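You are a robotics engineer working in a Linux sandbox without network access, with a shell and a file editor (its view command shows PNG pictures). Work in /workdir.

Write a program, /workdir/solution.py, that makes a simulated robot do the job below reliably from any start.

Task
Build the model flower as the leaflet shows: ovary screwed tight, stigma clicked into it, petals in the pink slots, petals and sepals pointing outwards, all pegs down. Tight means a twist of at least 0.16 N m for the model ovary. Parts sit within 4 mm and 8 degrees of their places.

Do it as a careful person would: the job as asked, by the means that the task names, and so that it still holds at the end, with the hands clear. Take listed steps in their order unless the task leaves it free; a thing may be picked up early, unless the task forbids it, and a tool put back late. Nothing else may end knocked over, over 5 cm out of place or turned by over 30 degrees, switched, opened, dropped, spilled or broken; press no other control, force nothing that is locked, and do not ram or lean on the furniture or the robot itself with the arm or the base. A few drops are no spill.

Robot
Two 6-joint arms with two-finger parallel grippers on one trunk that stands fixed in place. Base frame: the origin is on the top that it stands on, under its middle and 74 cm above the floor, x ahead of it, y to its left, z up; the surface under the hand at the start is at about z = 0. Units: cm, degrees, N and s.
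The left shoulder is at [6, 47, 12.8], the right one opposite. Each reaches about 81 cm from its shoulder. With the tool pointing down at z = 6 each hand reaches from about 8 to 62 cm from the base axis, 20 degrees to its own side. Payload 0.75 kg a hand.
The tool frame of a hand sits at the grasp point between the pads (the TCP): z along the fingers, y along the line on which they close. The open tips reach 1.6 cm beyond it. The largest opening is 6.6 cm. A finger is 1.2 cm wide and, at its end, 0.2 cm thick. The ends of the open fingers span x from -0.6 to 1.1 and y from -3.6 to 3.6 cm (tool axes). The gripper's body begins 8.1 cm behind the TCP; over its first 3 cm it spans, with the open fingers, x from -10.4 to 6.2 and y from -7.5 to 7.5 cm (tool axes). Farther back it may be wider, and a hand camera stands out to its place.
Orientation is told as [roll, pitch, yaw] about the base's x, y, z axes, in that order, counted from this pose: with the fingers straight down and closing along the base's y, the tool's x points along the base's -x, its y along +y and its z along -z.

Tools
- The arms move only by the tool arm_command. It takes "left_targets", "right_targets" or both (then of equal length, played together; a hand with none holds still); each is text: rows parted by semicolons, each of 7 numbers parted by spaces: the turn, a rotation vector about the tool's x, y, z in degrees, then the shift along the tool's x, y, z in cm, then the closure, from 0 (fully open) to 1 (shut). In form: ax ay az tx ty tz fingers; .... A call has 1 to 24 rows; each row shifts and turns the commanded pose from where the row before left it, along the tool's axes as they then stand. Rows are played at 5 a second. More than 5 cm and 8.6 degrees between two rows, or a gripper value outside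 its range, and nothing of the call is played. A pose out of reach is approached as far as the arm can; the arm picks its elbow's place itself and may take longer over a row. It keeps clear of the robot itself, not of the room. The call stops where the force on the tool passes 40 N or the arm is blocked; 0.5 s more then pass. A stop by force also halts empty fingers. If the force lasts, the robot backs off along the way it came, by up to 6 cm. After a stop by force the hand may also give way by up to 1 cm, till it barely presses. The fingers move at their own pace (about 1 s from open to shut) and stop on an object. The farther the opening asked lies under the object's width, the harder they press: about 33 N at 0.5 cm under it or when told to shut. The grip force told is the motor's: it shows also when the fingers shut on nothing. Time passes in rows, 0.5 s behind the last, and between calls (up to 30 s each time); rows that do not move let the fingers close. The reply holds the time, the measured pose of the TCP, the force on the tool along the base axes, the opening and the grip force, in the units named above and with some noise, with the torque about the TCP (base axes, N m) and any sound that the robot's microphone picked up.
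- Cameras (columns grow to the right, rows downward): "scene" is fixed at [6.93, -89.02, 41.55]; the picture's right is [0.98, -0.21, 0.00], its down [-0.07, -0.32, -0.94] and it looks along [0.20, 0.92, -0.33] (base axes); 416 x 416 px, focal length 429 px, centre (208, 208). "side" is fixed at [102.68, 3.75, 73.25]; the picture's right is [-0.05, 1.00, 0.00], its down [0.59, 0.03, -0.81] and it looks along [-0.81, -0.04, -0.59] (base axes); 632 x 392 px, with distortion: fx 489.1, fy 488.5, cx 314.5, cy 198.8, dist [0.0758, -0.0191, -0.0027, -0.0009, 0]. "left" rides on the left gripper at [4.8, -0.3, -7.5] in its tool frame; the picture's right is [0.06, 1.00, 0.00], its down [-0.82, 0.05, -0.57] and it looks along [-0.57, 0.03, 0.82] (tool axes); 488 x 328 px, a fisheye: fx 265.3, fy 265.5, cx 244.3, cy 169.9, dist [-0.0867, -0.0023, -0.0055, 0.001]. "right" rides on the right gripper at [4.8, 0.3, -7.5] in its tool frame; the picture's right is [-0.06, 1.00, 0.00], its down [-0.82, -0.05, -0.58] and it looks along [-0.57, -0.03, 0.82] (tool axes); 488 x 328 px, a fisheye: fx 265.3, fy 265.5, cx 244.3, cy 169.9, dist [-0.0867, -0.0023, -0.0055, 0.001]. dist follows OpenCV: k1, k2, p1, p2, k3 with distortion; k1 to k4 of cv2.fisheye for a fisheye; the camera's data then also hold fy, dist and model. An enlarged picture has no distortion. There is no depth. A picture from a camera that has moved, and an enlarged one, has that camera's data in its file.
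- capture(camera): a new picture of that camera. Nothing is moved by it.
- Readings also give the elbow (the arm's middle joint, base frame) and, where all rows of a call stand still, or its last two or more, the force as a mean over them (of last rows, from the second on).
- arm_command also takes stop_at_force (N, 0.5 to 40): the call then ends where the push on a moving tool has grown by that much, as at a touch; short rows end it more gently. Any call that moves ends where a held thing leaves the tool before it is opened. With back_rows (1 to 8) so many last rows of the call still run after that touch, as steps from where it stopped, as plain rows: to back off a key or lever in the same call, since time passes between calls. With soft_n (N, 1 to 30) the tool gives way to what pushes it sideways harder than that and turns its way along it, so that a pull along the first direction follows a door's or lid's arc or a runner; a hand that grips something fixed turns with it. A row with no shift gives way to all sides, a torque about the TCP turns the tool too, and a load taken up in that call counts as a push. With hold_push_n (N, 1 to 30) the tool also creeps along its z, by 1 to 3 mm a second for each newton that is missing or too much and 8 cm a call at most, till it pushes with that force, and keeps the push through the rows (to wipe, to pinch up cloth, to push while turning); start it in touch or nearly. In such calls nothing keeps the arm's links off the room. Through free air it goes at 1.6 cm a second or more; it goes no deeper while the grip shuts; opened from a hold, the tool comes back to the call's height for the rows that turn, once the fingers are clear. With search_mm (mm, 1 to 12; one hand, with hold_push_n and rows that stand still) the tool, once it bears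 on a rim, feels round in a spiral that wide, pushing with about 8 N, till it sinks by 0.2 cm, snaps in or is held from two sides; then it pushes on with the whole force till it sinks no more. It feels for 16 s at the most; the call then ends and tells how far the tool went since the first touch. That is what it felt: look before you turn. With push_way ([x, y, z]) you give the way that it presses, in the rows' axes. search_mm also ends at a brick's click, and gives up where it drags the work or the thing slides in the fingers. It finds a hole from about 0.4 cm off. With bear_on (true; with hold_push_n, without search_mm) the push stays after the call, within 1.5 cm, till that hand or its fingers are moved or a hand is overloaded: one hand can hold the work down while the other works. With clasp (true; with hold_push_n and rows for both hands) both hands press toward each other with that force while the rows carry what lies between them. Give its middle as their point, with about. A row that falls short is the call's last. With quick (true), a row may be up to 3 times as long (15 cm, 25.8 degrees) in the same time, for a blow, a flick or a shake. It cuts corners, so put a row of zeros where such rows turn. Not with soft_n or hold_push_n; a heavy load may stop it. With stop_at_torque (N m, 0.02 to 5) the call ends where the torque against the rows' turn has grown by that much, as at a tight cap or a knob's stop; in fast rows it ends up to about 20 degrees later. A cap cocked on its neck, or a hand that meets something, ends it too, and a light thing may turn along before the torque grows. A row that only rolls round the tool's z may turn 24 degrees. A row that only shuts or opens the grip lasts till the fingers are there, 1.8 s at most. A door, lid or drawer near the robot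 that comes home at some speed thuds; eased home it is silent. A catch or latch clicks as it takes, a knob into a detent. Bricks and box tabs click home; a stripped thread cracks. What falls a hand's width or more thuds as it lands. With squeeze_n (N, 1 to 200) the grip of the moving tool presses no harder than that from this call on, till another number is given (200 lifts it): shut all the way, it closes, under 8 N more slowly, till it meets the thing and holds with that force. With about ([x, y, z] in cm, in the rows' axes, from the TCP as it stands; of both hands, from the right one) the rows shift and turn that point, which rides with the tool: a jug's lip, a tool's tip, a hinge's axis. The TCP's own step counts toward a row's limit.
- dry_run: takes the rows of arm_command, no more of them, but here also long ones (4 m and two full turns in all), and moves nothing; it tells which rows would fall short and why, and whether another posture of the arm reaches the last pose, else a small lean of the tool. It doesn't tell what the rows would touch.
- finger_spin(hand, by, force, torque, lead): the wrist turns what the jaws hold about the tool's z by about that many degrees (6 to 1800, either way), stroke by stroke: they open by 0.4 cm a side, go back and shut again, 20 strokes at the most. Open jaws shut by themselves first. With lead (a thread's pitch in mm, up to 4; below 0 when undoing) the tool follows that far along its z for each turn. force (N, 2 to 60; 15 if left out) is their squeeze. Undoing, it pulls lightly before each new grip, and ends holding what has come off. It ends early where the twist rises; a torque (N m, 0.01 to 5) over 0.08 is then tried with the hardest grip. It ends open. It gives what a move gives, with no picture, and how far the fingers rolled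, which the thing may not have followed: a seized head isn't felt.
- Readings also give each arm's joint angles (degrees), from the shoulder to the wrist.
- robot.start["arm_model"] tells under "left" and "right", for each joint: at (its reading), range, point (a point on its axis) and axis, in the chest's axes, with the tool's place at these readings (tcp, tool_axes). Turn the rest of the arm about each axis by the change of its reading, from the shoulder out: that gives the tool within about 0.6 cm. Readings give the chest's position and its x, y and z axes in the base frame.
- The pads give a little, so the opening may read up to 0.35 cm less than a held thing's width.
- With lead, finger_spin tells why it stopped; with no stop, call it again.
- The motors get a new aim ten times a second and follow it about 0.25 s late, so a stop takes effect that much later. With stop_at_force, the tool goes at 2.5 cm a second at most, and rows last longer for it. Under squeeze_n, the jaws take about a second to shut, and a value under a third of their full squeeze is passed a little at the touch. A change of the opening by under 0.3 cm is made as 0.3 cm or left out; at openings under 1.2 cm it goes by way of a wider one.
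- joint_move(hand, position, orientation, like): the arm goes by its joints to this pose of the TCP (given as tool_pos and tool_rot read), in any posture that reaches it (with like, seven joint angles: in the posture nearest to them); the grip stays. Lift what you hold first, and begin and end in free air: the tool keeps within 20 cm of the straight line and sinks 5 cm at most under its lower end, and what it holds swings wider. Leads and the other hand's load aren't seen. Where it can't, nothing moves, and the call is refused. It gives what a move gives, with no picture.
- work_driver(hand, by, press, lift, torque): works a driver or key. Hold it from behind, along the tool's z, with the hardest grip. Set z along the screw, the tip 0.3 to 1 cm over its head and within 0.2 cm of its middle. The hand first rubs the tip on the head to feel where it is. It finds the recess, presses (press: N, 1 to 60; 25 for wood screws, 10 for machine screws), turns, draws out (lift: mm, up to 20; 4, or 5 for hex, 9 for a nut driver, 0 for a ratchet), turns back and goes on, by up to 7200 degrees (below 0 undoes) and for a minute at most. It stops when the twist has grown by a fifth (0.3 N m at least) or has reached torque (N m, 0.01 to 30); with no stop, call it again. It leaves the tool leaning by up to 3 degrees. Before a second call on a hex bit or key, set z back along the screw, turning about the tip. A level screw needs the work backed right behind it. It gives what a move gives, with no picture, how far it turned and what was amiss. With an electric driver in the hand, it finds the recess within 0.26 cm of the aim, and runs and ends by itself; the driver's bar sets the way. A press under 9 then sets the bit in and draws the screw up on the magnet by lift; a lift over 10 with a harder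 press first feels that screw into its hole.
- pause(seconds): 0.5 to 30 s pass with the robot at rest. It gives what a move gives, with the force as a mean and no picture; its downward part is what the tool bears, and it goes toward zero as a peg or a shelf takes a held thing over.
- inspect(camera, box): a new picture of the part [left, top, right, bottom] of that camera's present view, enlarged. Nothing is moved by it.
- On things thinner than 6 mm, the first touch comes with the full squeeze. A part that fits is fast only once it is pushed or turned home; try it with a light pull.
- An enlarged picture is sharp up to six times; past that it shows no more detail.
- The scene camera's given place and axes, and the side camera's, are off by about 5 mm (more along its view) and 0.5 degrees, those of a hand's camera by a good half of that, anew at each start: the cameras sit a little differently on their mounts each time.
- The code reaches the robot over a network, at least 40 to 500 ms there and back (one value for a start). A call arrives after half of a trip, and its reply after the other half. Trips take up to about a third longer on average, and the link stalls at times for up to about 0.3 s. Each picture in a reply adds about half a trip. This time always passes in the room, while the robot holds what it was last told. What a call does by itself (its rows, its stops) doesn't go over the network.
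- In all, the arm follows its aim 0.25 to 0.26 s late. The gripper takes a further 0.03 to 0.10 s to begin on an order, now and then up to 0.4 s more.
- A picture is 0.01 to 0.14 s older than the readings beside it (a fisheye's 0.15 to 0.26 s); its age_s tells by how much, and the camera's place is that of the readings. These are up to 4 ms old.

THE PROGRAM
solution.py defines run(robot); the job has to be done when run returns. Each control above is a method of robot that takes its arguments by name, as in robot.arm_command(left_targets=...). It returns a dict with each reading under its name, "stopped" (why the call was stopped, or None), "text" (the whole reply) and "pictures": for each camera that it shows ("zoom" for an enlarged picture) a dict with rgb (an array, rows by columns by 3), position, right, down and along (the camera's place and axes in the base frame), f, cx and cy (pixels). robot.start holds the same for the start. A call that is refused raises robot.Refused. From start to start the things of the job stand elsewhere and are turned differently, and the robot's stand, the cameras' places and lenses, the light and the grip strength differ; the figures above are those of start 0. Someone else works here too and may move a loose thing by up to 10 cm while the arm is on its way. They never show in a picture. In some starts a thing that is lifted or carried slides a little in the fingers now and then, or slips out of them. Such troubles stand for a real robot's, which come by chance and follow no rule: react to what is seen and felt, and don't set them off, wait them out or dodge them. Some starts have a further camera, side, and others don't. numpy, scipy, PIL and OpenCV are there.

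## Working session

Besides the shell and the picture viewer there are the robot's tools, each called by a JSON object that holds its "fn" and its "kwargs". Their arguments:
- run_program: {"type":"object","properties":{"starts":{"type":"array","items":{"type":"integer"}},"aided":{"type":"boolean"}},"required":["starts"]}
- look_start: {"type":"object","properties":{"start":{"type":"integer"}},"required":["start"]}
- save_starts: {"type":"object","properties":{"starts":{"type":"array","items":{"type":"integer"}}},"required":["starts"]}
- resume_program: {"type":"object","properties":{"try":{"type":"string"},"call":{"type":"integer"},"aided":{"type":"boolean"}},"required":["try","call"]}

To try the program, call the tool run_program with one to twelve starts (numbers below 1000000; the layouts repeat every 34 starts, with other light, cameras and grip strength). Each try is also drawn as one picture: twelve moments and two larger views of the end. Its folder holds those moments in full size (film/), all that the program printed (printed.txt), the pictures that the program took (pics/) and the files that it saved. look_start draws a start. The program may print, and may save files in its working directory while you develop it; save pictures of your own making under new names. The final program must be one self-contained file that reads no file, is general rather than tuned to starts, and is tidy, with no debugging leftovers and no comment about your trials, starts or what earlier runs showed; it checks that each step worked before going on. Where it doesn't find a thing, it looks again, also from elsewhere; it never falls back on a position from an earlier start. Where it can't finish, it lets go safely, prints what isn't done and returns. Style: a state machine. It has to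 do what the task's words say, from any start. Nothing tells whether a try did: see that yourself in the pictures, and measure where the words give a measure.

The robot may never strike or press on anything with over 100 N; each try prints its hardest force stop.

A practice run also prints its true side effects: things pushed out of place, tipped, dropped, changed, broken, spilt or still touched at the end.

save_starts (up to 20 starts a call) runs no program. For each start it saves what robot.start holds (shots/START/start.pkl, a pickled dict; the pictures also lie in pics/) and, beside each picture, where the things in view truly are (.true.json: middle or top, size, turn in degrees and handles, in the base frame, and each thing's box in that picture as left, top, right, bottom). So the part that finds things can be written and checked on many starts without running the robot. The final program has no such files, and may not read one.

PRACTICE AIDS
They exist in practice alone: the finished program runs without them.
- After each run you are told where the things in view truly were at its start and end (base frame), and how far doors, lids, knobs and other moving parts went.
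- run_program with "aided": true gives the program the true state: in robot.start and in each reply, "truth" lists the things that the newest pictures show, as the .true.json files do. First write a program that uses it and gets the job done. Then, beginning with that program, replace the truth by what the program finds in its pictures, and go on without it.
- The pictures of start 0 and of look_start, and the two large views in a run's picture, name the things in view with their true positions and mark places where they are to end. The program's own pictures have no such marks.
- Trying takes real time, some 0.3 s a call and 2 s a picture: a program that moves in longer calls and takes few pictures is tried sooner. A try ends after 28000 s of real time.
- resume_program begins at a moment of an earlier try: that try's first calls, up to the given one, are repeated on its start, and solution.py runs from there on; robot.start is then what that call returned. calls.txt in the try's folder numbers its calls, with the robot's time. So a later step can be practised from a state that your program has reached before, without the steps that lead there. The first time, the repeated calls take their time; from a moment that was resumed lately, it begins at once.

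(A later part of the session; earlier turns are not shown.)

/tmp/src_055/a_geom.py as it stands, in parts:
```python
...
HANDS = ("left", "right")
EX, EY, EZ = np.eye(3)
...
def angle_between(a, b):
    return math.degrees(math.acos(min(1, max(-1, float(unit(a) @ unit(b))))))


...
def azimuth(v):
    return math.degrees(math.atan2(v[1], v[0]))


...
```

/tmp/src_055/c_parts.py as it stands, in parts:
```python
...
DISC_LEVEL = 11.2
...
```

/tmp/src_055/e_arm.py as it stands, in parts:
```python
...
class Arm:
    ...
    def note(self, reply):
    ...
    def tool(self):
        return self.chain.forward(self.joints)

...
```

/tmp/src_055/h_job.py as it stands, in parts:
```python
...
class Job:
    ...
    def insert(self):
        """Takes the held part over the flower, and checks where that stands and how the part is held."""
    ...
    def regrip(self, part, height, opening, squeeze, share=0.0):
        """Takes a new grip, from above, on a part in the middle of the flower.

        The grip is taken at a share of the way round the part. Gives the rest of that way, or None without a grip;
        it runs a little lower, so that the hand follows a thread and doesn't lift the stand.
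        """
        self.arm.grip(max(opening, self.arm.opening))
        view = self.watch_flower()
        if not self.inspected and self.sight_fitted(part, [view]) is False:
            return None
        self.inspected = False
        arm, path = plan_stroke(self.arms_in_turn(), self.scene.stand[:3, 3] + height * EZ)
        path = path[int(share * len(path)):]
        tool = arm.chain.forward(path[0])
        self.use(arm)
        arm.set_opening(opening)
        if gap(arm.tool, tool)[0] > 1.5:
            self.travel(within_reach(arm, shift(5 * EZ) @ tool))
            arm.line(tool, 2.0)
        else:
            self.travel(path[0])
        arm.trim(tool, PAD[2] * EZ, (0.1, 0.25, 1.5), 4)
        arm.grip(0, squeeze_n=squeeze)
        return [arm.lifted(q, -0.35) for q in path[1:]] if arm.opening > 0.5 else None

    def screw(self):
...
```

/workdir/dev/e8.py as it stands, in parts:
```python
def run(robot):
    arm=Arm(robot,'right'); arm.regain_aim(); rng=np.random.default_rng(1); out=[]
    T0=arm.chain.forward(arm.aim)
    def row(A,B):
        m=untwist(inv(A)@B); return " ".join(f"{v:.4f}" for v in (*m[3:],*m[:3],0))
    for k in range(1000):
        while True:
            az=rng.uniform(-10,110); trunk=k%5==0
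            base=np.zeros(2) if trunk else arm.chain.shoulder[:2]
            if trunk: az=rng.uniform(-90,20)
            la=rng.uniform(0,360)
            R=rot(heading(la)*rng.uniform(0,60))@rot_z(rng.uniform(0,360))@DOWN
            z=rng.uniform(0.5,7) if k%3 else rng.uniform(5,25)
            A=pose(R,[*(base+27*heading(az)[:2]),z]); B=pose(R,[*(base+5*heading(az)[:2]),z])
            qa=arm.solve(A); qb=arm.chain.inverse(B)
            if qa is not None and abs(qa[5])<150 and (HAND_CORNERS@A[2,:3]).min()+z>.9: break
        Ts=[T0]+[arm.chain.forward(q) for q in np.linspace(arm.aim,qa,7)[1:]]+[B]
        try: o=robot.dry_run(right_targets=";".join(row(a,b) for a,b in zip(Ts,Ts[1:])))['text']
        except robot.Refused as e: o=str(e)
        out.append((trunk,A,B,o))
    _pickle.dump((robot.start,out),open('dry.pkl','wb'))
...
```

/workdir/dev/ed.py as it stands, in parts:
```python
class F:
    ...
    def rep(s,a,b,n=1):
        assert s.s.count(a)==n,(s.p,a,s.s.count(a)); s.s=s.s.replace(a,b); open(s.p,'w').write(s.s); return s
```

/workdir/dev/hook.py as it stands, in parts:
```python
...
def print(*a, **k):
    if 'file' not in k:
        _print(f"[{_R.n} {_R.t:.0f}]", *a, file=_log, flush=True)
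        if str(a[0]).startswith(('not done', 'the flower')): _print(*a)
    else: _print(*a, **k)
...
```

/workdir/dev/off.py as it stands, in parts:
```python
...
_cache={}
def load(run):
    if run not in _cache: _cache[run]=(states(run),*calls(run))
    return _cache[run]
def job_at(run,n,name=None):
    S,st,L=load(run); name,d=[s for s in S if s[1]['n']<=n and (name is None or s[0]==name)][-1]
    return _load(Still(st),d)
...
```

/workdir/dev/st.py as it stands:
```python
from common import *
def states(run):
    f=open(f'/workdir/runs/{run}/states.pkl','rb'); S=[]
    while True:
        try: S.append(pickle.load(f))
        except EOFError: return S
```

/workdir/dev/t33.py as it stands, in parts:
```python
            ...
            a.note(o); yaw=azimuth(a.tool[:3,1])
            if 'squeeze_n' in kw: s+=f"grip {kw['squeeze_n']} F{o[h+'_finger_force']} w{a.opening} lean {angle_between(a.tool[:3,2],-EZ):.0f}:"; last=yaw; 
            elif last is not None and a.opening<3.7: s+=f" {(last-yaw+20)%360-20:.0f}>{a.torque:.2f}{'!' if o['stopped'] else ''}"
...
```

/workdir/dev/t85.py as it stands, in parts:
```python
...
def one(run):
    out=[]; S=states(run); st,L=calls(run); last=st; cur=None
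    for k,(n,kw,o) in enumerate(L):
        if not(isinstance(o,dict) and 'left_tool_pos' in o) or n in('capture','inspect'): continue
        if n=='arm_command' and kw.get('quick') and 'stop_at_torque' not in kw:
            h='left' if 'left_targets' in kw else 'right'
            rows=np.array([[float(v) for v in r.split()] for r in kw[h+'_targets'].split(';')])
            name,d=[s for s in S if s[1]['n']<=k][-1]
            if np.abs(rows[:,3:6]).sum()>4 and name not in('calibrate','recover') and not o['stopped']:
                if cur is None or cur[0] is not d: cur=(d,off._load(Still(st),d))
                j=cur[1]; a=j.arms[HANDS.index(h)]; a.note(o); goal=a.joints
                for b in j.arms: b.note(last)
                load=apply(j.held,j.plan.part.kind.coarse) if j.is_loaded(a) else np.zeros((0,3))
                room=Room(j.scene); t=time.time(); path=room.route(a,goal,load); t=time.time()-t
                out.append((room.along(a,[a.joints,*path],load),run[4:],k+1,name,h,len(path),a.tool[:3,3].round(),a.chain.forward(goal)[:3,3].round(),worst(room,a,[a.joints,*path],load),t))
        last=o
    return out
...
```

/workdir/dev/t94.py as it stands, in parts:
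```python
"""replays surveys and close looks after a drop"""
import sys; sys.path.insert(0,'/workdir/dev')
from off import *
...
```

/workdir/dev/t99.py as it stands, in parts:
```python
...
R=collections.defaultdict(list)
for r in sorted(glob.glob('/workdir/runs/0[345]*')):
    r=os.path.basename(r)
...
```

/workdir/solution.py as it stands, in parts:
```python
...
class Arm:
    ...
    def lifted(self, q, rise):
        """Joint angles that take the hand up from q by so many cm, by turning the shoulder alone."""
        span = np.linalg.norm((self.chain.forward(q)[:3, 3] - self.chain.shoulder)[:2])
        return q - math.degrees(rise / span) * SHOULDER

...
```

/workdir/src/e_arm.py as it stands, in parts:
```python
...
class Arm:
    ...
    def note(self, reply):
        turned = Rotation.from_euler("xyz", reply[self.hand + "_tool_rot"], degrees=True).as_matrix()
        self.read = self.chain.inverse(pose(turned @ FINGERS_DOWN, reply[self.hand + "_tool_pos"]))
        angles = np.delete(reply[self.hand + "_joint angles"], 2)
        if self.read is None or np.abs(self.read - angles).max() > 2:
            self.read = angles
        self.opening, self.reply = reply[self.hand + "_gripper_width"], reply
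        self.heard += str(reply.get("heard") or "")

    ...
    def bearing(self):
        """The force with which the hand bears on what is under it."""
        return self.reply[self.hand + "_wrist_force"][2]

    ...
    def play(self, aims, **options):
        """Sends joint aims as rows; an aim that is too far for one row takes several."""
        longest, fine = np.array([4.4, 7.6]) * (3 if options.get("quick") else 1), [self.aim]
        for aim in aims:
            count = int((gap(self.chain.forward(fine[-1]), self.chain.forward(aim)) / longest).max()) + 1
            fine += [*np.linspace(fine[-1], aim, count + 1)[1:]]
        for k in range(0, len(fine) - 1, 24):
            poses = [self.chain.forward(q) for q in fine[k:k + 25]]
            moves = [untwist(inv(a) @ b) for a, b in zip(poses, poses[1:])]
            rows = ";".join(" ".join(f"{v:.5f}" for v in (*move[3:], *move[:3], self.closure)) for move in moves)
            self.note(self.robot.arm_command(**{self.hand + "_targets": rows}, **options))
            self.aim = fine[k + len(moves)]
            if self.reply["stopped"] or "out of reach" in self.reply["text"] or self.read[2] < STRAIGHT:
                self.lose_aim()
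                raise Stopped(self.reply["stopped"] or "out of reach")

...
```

```bash
cd /workdir; cat > dev/t101.py <<'EOF'
from off import *
run=sys.argv[1]; a,b=int(sys.argv[2]),int(sys.argv[3])
S,st,L=load(run)
names={d['n']:n for n,d in S}
job=job_at(run,a)
for i in range(a,b):
    n,kw,o=L[i]
    if i in names: print('--',names[i])
    if n in('capture','inspect') or not isinstance(o,dict): continue
    h='left' if 'left_targets' in kw else 'right' if 'right_targets' in kw else kw.get('hand')
    arm=job.arms[HANDS.index(h)]; arm.note(o)
    rows=kw.get(h+'_targets','').count(';')+1
    print(i+1,h[0],rows,{k:v for k,v in kw.items() if 'targets' not in k and k!='quick'},'pos',(arm.tool[:3,3]-job.scene.stand[:3,3]).round(2),'yaw',round(azimuth(arm.tool[:3,1]),1),'lean',round(angle_between(arm.tool[:3,2],-EZ)),'F',o[h+'_wrist_force'],'tq',round(arm.torque,2),'open',arm.opening,o[h+'_finger_force'])
EOF
python3 dev/t101.py 055_start5033 107 163
```

```text
-- screw
108 r 1 {} pos [0.07 0.26 2.56] yaw -18.2 lean 0 F [-1.0, -3.4, -2.1] tq 0.08 open 5.85 0.1
110 r 24 {} pos [0.18 0.41 2.98] yaw -45.0 lean 1 F [-6.0, -8.6, -2.4] tq -0.08 open 5.85 0.1
111 r 1 {} pos [0.02 0.29 2.63] yaw -44.9 lean 0 F [1.2, 2.8, 1.9] tq 0.01 open 5.85 0.0
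112 r 1 {'squeeze_n': 12} pos [0.06 0.24 2.46] yaw -45.0 lean 0 F [-2.3, -4.8, -0.4] tq 0.02 open 3.56 9.7
113 r 21 {'stop_at_torque': 0.1} pos [-0.01  0.27  2.38] yaw -17.9 lean 0 F [-3.1, -5.2, 0.8] tq 0.11 open 3.53 9.6
-- screw
114 r 1 {} pos [-0.09  0.18  2.06] yaw -18.0 lean 1 F [0.7, 1.8, -0.3] tq 0.02 open 5.82 0.0
116 r 24 {} pos [0.02 0.23 3.03] yaw -45.0 lean 0 F [-4.6, -8.9, -2.7] tq -0.02 open 5.82 0.0
117 r 1 {} pos [0.03 0.23 2.53] yaw -44.9 lean 0 F [-5.3, -8.7, -2.9] tq -0.02 open 5.82 0.0
118 r 1 {'squeeze_n': 12} pos [0.07 0.32 2.23] yaw -44.9 lean 1 F [-4.0, -7.2, 0.5] tq -0.02 open 3.44 9.9
119 r 21 {'stop_at_torque': 0.1} pos [-0.16  0.35  2.17] yaw -144.6 lean 0 F [3.9, 8.6, 5.2] tq -0.14 open 3.42 9.2
-- tighten
120 r 1 {} pos [-0.16  0.25  2.18] yaw -144.3 lean 0 F [0.1, 0.7, 0.1] tq -0.05 open 5.8 0.0
122 r 1 {'hand': 'right', 'position': [34.01433198627523, 1.2967848302374063, 15.146208462514299], 'orientation': [-0.4542828757569866, -3.7438395023005464, 126.55848135887103], 'like': [58.705864273357065, 46.08740371896223, 0.0, 32.8306866062162, 3.338888567674236, 99.23203302024578, -67.24873332829013]} pos [-0.11  0.24  2.09] yaw -144.3 lean 0 F [5.3, 6.4, 2.4] tq 0.04 open 5.8 0.0
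123 r 11 {} pos [-0.24  0.42  3.51] yaw -44.9 lean 1 F [-0.9, -1.6, 0.9] tq -0.03 open 5.8 0.1
124 r 1 {} pos [-0.29  0.43  3.04] yaw -45.0 lean 0 F [-0.7, -1.0, 0.9] tq 0.02 open 5.8 0.1
125 r 1 {} pos [-0.34  0.38  2.63] yaw -45.0 lean 0 F [-4.8, -6.7, -0.6] tq 0.02 open 5.8 0.1
126 r 1 {} pos [-0.19  0.5   3.58] yaw -45.0 lean 1 F [-3.3, -6.6, -1.7] tq 0.01 open 5.8 0.0
127 r 1 {} pos [-0.39  0.29  2.52] yaw -45.0 lean 1 F [-1.4, -2.6, -0.6] tq 0.05 open 5.8 0.0
128 r 1 {'squeeze_n': 22} pos [-0.52  0.25  1.73] yaw -44.9 lean 2 F [-3.1, -6.7, 0.2] tq -0.05 open 3.29 18.3
129 r 2 {} pos [-0.53  0.42  1.74] yaw -47.8 lean 1 F [3.7, 4.6, -1.5] tq 0.11 open 3.25 19.7
130 r 2 {} pos [-0.61  0.31  1.75] yaw -50.8 lean 2 F [-3.5, -5.1, -9.3] tq 0.14 open 3.25 19.7
131 r 2 {} pos [-0.74  0.32  1.76] yaw -53.7 lean 2 F [-6.7, -8.6, -5.9] tq 0.15 open 3.25 19.6
132 r 2 {} pos [-0.48  0.51  1.83] yaw -56.9 lean 1 F [-6.8, -11.3, -12.7] tq 0.07 open 3.25 19.9
133 r 2 {} pos [-0.42  0.43  1.74] yaw -59.8 lean 2 F [0.0, 1.1, -3.2] tq 0.27 open 3.25 20.3
134 r 2 {} pos [-0.54  0.45  1.73] yaw -62.3 lean 1 F [4.7, 7.6, 0.0] tq 0.33 open 3.25 19.8
135 r 2 {} pos [-0.64  0.44  1.74] yaw -65.7 lean 1 F [-6.2, -7.3, -9.1] tq 0.19 open 3.25 19.5
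136 r 2 {} pos [-0.61  0.41  1.78] yaw -68.9 lean 1 F [-6.6, -11.2, -11.8] tq 0.09 open 3.25 19.6
137 r 2 {} pos [-0.57  0.39  1.84] yaw -72.1 lean 2 F [-7.6, -10.6, -13.5] tq 0.04 open 3.25 20.0
138 r 2 {} pos [-0.63  0.48  1.78] yaw -74.6 lean 1 F [-4.7, -6.9, -7.5] tq 0.24 open 3.25 20.0
139 r 2 {} pos [-0.43  0.42  1.89] yaw -78.0 lean 1 F [-3.1, -4.6, -9.9] tq 0.08 open 3.25 19.9
140 r 2 {} pos [-0.55  0.54  1.75] yaw -80.8 lean 1 F [-0.5, 0.7, -4.5] tq 0.18 open 3.26 19.9
-- screw
141 r 1 {} pos [-0.49  0.46  2.26] yaw -81.2 lean 1 F [-1.1, -1.8, -3.4] tq 0.09 open 5.75 0.0
143 r 6 {} pos [-0.43  0.61  2.97] yaw -44.9 lean 0 F [-1.4, -2.0, -1.9] tq -0.07 open 5.75 0.1
144 r 1 {} pos [-0.24  0.43  2.76] yaw -45.0 lean 1 F [-1.8, -4.3, -1.7] tq 0.01 open 5.75 0.1
145 r 1 {} pos [-0.3   0.59  2.6 ] yaw -44.9 lean 0 F [3.1, 5.1, 1.9] tq 0.04 open 5.75 0.0
146 r 1 {'squeeze_n': 12} pos [-0.3   0.59  2.23] yaw -45.0 lean 1 F [5.6, 9.4, 1.8] tq 0.06 open 3.42 9.4
147 r 21 {'stop_at_torque': 0.1} pos [-0.24  0.54  2.17] yaw -47.6 lean 0 F [4.4, 7.3, 5.6] tq -0.28 open 3.4 9.1
-- tighten
148 r 1 {} pos [-0.28  0.39  2.34] yaw -47.5 lean 1 F [-4.2, -7.4, -2.9] tq -0.07 open 5.8 0.0
150 r 1 {'hand': 'right', 'position': [33.91071094905361, 1.3919537979211936, 14.985925334303626], 'orientation': [-3.031442726355058, 0.4878247312409237, -136.71047228994536], 'like': [59.02962824384898, 47.084274929558305, 0.0, 31.240199213860038, 2.831653644328552, 100.37064886164048, -163.73124132607592]} pos [-0.3   0.32  2.33] yaw -47.4 lean 1 F [-2.0, -3.6, -0.9] tq 0.03 open 5.8 0.3
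151 r 3 {} pos [-0.45  0.4   2.42] yaw -44.9 lean 1 F [4.7, 7.0, 0.4] tq -0.09 open 5.8 0.1
152 r 1 {} pos [-0.23  0.46  3.31] yaw -45.0 lean 1 F [1.2, 0.6, 0.1] tq 0.05 open 5.8 0.0
153 r 1 {} pos [-0.4   0.32  2.7 ] yaw -44.9 lean 1 F [1.4, 2.0, 1.8] tq 0.02 open 5.8 0.1
154 r 1 {} pos [-0.3   0.49  2.56] yaw -44.9 lean 0 F [3.0, 5.4, 1.4] tq 0.02 open 5.8 0.1
155 r 1 {'squeeze_n': 22} pos [-0.4   0.39  2.14] yaw -44.9 lean 1 F [-0.7, -1.9, -0.8] tq 0.01 open 3.39 19.6
156 r 2 {} pos [-0.41  0.39  2.14] yaw -47.8 lean 1 F [-6.5, -10.4, -7.0] tq 0.18 open 3.39 19.9
157 r 2 {} pos [-0.4   0.42  2.14] yaw -50.7 lean 1 F [5.0, 7.3, 1.8] tq 0.39 open 3.39 19.6
158 r 2 {} pos [-0.4   0.42  2.14] yaw -53.4 lean 1 F [4.6, 6.6, 2.8] tq 0.37 open 3.39 19.5
159 r 2 {} pos [-0.41  0.42  2.13] yaw -56.1 lean 1 F [5.9, 10.9, 2.4] tq 0.57 open 3.39 19.2
160 r 1 {} pos [-0.41  0.41  2.12] yaw -56.9 lean 0 F [5.9, 9.8, 2.4] tq 0.08 open 4.28 0.0
161 r 6 {} pos [-0.46  0.4   6.85] yaw -56.8 lean 5 F [4.9, 8.2, 2.2] tq -0.05 open 4.28 0.0
-- fetch
162 r 23 {} pos [ -3.12 -17.76  -2.76] yaw 1.8 lean 7 F [0.5, 0.3, 1.5] tq 0.06 open 4.59 0.0
```

```bash
cd /workdir; cat > dev/t102.py <<'EOF'
from off import *
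import off
rows=[]
for r in sorted(glob.glob('/workdir/runs/0[345]*')):
    r=os.path.basename(r)
    if r[:3] not in sys.argv[1:]: continue
    try: S,st,L=load(r)
    except Exception: continue
    for i,(n,d) in enumerate(S[:-2]):
        if n!='tighten': continue
        job=job_at(r,d['n'],'tighten'); a,b=d['n'],S[i+1][1]['n']
        gi=[k for k in range(a,b) if L[k][1].get('squeeze_n')==22]
        if not gi: continue
        g=gi[0]; h='left' if 'left_targets' in L[g][1] else 'right'; arm=job.arms[HANDS.index(h)]
        arm.note(L[g-1][2]); z0=arm.tool[2,3]-DISC_LEVEL
        arm.note(L[g][2]); z=arm.tool[2,3]-DISC_LEVEL; lean=angle_between(arm.tool[:3,2],-EZ)
        want=1.55+1.2*math.cos(math.radians(lean))
        steps=[k for k in range(g+1,b) if L[k][0]=='arm_command' and L[k][2][h+'_gripper_width']<3.8]
        F=[L[k][2][h+'_wrist_force'][2] for k in steps]
        tq=[]
        for k in steps: arm.note(L[k][2]); tq.append(arm.torque-np.median(job.drags))
        s1=S[i+1][1]['scene'][0]
        nxt=next((x[1]['scene'][0] for x in S[i+2:] if not np.allclose(x[1]['scene'][0],s1)),s1)
        turned=(azimuth(nxt[:3,0])-azimuth(s1[:3,0])+180)%360-180
        rows.append((z-want,np.mean(F),turned,len(steps)))
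        print(r,h[0],f'bend {arm.read[2]:.0f} before {z0-want:+.2f} after {z-want:+.2f} Fz {np.mean(F):+.1f} steps {len(steps)} turned {turned:.1f}',np.round(tq,2),S[i+1][0]) if abs(turned)>2.5 or S[i+1][0]!='choose' else 0
    off._cache.clear()
R=np.array(rows); print(len(R),'dz pct',np.percentile(R[:,0],[0,10,50,90,100]),'Fz',np.percentile(R[:,1],[0,10,50,90,100]),'corr',np.corrcoef(R.T)[0])
EOF
python3 dev/t102.py 039 040 041 042 044 053 054 055
```

```text
044_start321 l bend 39 before -0.19 after -0.43 Fz -2.5 steps 5 turned -3.1 [0.3  0.1  0.26 0.22 0.28] choose
055_start5033 r bend 32 before -0.25 after -1.04 Fz -7.4 steps 12 turned -29.7 [ 0.01  0.03  0.05 -0.03  0.16  0.22  0.08 -0.01 -0.06  0.13 -0.02  0.07] screw
055_start5033 r bend 33 before -0.20 after -0.62 Fz -0.0 steps 4 turned -3.1 [0.07 0.28 0.26 0.46] choose
96 dz pct [-1.038 -0.341 -0.077  0.135  0.598] Fz [-7.408  0.812  4.303  7.1   10.84 ] corr [ 1.     0.834  0.523 -0.121]
```

```bash
cd /workdir; cat > /tmp/e.py <<'EOF'
import sys; sys.path.insert(0,'/workdir/dev')
from ed import F
h=F('src/h_job.py')
h.rep('''        return [arm.lifted(q, -0.35) for q in path[1:]] if arm.opening > 0.5 else None
''','''        sunk = max(0, tool[2, 3] - arm.tool[2, 3])
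        return [arm.lifted(q, -sunk - 0.35) for q in path[1:]] if arm.opening > 0.5 else None
''')
h.rep("it runs a little lower, so that the hand follows a thread and doesn't lift the stand.","it runs a little lower than the grip, so that the hand follows a thread and doesn't lift the stand.")
EOF
python3 /tmp/e.py
dev/build.sh; python3 dev/unused.py; awk 'length>120' solution.py; cp solution.py /tmp/final_056.py; rm -rf /tmp/src_056; cp -r src /tmp/src_056; grep -n "DEV\|open(\|pickle" solution.py; sed -n 1,175p solution.py
```

```text
2233 solution.py
never used: [('__init__', 120), ('_', 640)]
"""Builds the model flower in the leaflet's order: ovary, sepals, petals, stigma, stamens.

The hands' cameras do all the finding: models of the stand and the parts are fitted to the edges in their pictures.
Views of the stand's disc also calibrate the arms. A planner chooses hand, grasp and seat for each part, and lays a
part down for a new grasp where no single one will do. The class Job, at the end, is the state machine.
Units are cm, degrees and N; a pose is a 4 x 4 matrix.
"""
import collections
import contextlib
import copy
import itertools
import math

import cv2
import numpy as np
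from scipy.optimize import least_squares, linear_sum_assignment
from scipy.spatial import cKDTree
from scipy.spatial.transform import Rotation

HANDS = ("left", "right")
EX, EY, EZ = np.eye(3)
FINGERS_DOWN = np.diag([-1.0, 1.0, -1.0])


# ---------------------------------------------------------------- geometry

def unit(v):
    v = np.asarray(v, float)
    return v / (np.linalg.norm(v, axis=-1, keepdims=True) + 1e-12)


def rot(vec):
    """Rotation matrix of a rotation vector in degrees."""
    return cv2.Rodrigues(np.radians(np.asarray(vec, float)))[0]


def rotvec(R):
    return Rotation.from_matrix(R).as_rotvec(degrees=True)


def pose(R=np.eye(3), p=(0, 0, 0)):
    T = np.eye(4)
    T[:3, :3], T[:3, 3] = R, p
    return T


def shift(p):
    return pose(p=p)


def turn(vec):
    return pose(rot(vec))


def inv(T):
    return pose(T[:3, :3].T, -T[:3, :3].T @ T[:3, 3])


def apply(T, pts):
    return np.asarray(pts, float) @ T[:3, :3].T + T[:3, 3]


def twist(v):
    """Pose of six numbers: a shift in cm, then a rotation vector in degrees."""
    return pose(rot(v[3:6]), v[:3])


def untwist(T):
    return np.concatenate([T[:3, 3], rotvec(T[:3, :3])])


def gap(A, B):
    """Distance and angle between two poses."""
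    cos = (np.trace(A[:3, :3].T @ B[:3, :3]) - 1) / 2
    return np.linalg.norm(A[:3, 3] - B[:3, 3]), math.degrees(math.acos(min(1, max(-1, cos))))


def grid(*axes):
    return np.stack(np.meshgrid(*axes, indexing="ij"), -1)


def blend(A, B, t):
    return pose(A[:3, :3] @ rot(t * rotvec(A[:3, :3].T @ B[:3, :3])), (1 - t) * A[:3, 3] + t * B[:3, 3])


def angle_between(a, b):
    return math.degrees(math.acos(min(1, max(-1, float(unit(a) @ unit(b))))))


def frame(z, x, p=(0, 0, 0)):
    """Pose with this z axis and with its x axis as near to x as can be."""
    z = unit(z)
    x = unit(np.asarray(x, float) - z * (z @ x))
    return pose(np.column_stack([x, np.cross(z, x), z]), p)


def heading(deg):
    return np.array([math.cos(math.radians(deg)), math.sin(math.radians(deg)), 0.0])


def azimuth(v):
    return math.degrees(math.atan2(v[1], v[0]))


def rot_y(deg):
    c, s = math.cos(math.radians(deg)), math.sin(math.radians(deg))
    return np.array([[c, 0, s], [0, 1, 0], [-s, 0, c]])


def rot_z(deg):
    c, s = math.cos(math.radians(deg)), math.sin(math.radians(deg))
    return np.array([[c, -s, 0], [s, c, 0], [0, 0, 1]])


# ---------------------------------------------------------------- kinematics

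class Chain:
    """Closed-form kinematics of one arm; joints: waist, shoulder, elbow, roll, pitch, spin."""

    def __init__(self, hand, start):
        model = start["arm_model"][hand]
        points = np.array(model["point"]) + start["chest position"]
        self.sign = 1 if hand == "right" else -1
        self.shoulder = points[1]
        self.upper = np.linalg.norm(points[3] - points[1])
        self.fore = np.linalg.norm(points[5] - points[3])
        self.tool = np.linalg.norm(np.array(model["tcp"]) - model["point"][5])
        rise = (points[3] - points[1]) @ rot_z(self.sign * model["at"][0])
        self.kink = math.degrees(math.atan2(rise[0], rise[2])) - model["at"][1]
        self.limits = np.delete(np.array(model["range"]), 2, axis=0)

    def links(self, q):
        """Elbow, wrist and the tool's pose."""
        waist = rot_z(self.sign * q[0])
        elbow = self.shoulder + self.upper * (waist @ rot_y(q[1] + self.kink))[:, 2]
        fore = waist @ rot_y(q[1] + q[2])
        wrist = elbow + self.fore * fore[:, 2]
        R = fore @ rot_z(self.sign * q[3]) @ rot_y(q[4]) @ rot_z(self.sign * q[5])
        return elbow, wrist, pose(R, wrist + self.tool * R[:, 2])

    def forward(self, q):
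        return self.links(q)[2]

    def inverse(self, T):
        """Joint angles with the elbow up, or None where the arm is too short."""
        d = T[:3, 3] - self.tool * T[:3, 2] - self.shoulder
        length = np.linalg.norm(d)
        cos = (length ** 2 - self.upper ** 2 - self.fore ** 2) / (2 * self.upper * self.fore)
        if abs(cos) >= 1:
            return None
        bend = math.acos(cos)
        lean = math.acos(d[2] / length) - math.atan2(self.fore * math.sin(bend), self.upper + self.fore * cos)
        waist, shoulder, elbow = azimuth(d), math.degrees(lean) - self.kink, math.degrees(bend) + self.kink
        W = (rot_z(waist) @ rot_y(shoulder + elbow)).T @ T[:3, :3]
        pitch = math.degrees(math.acos(min(1, max(-1, W[2, 2]))))
        roll = math.degrees(math.atan2(W[1, 2], W[0, 2]))
        spin = math.degrees(math.atan2(W[2, 1], -W[2, 0]))
        return np.array([self.sign * waist, shoulder, elbow, self.sign * roll, pitch, self.sign * spin])


# ---------------------------------------------------------------- shapes

class Shape:
    """Triangle mesh made of lofts; a loft is a stack of rings with one tint."""

    def __init__(self, lofts):
        self.lofts = [(np.asarray(rings, float), tint) for rings, tint in lofts]
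        vertices, faces, self.tints, owner = [], [], [], []
        for index, (rings, tint) in enumerate(self.lofts):
            count, n = rings.shape[:2]
            base, new = len(vertices), []
            for i, j in itertools.product(range(count - 1), range(n)):
                a, b = base + i * n + j, base + i * n + (j + 1) % n
                new += [(a, b, b + n), (a, b + n, a + n)]
            last = base + (count - 1) * n
```

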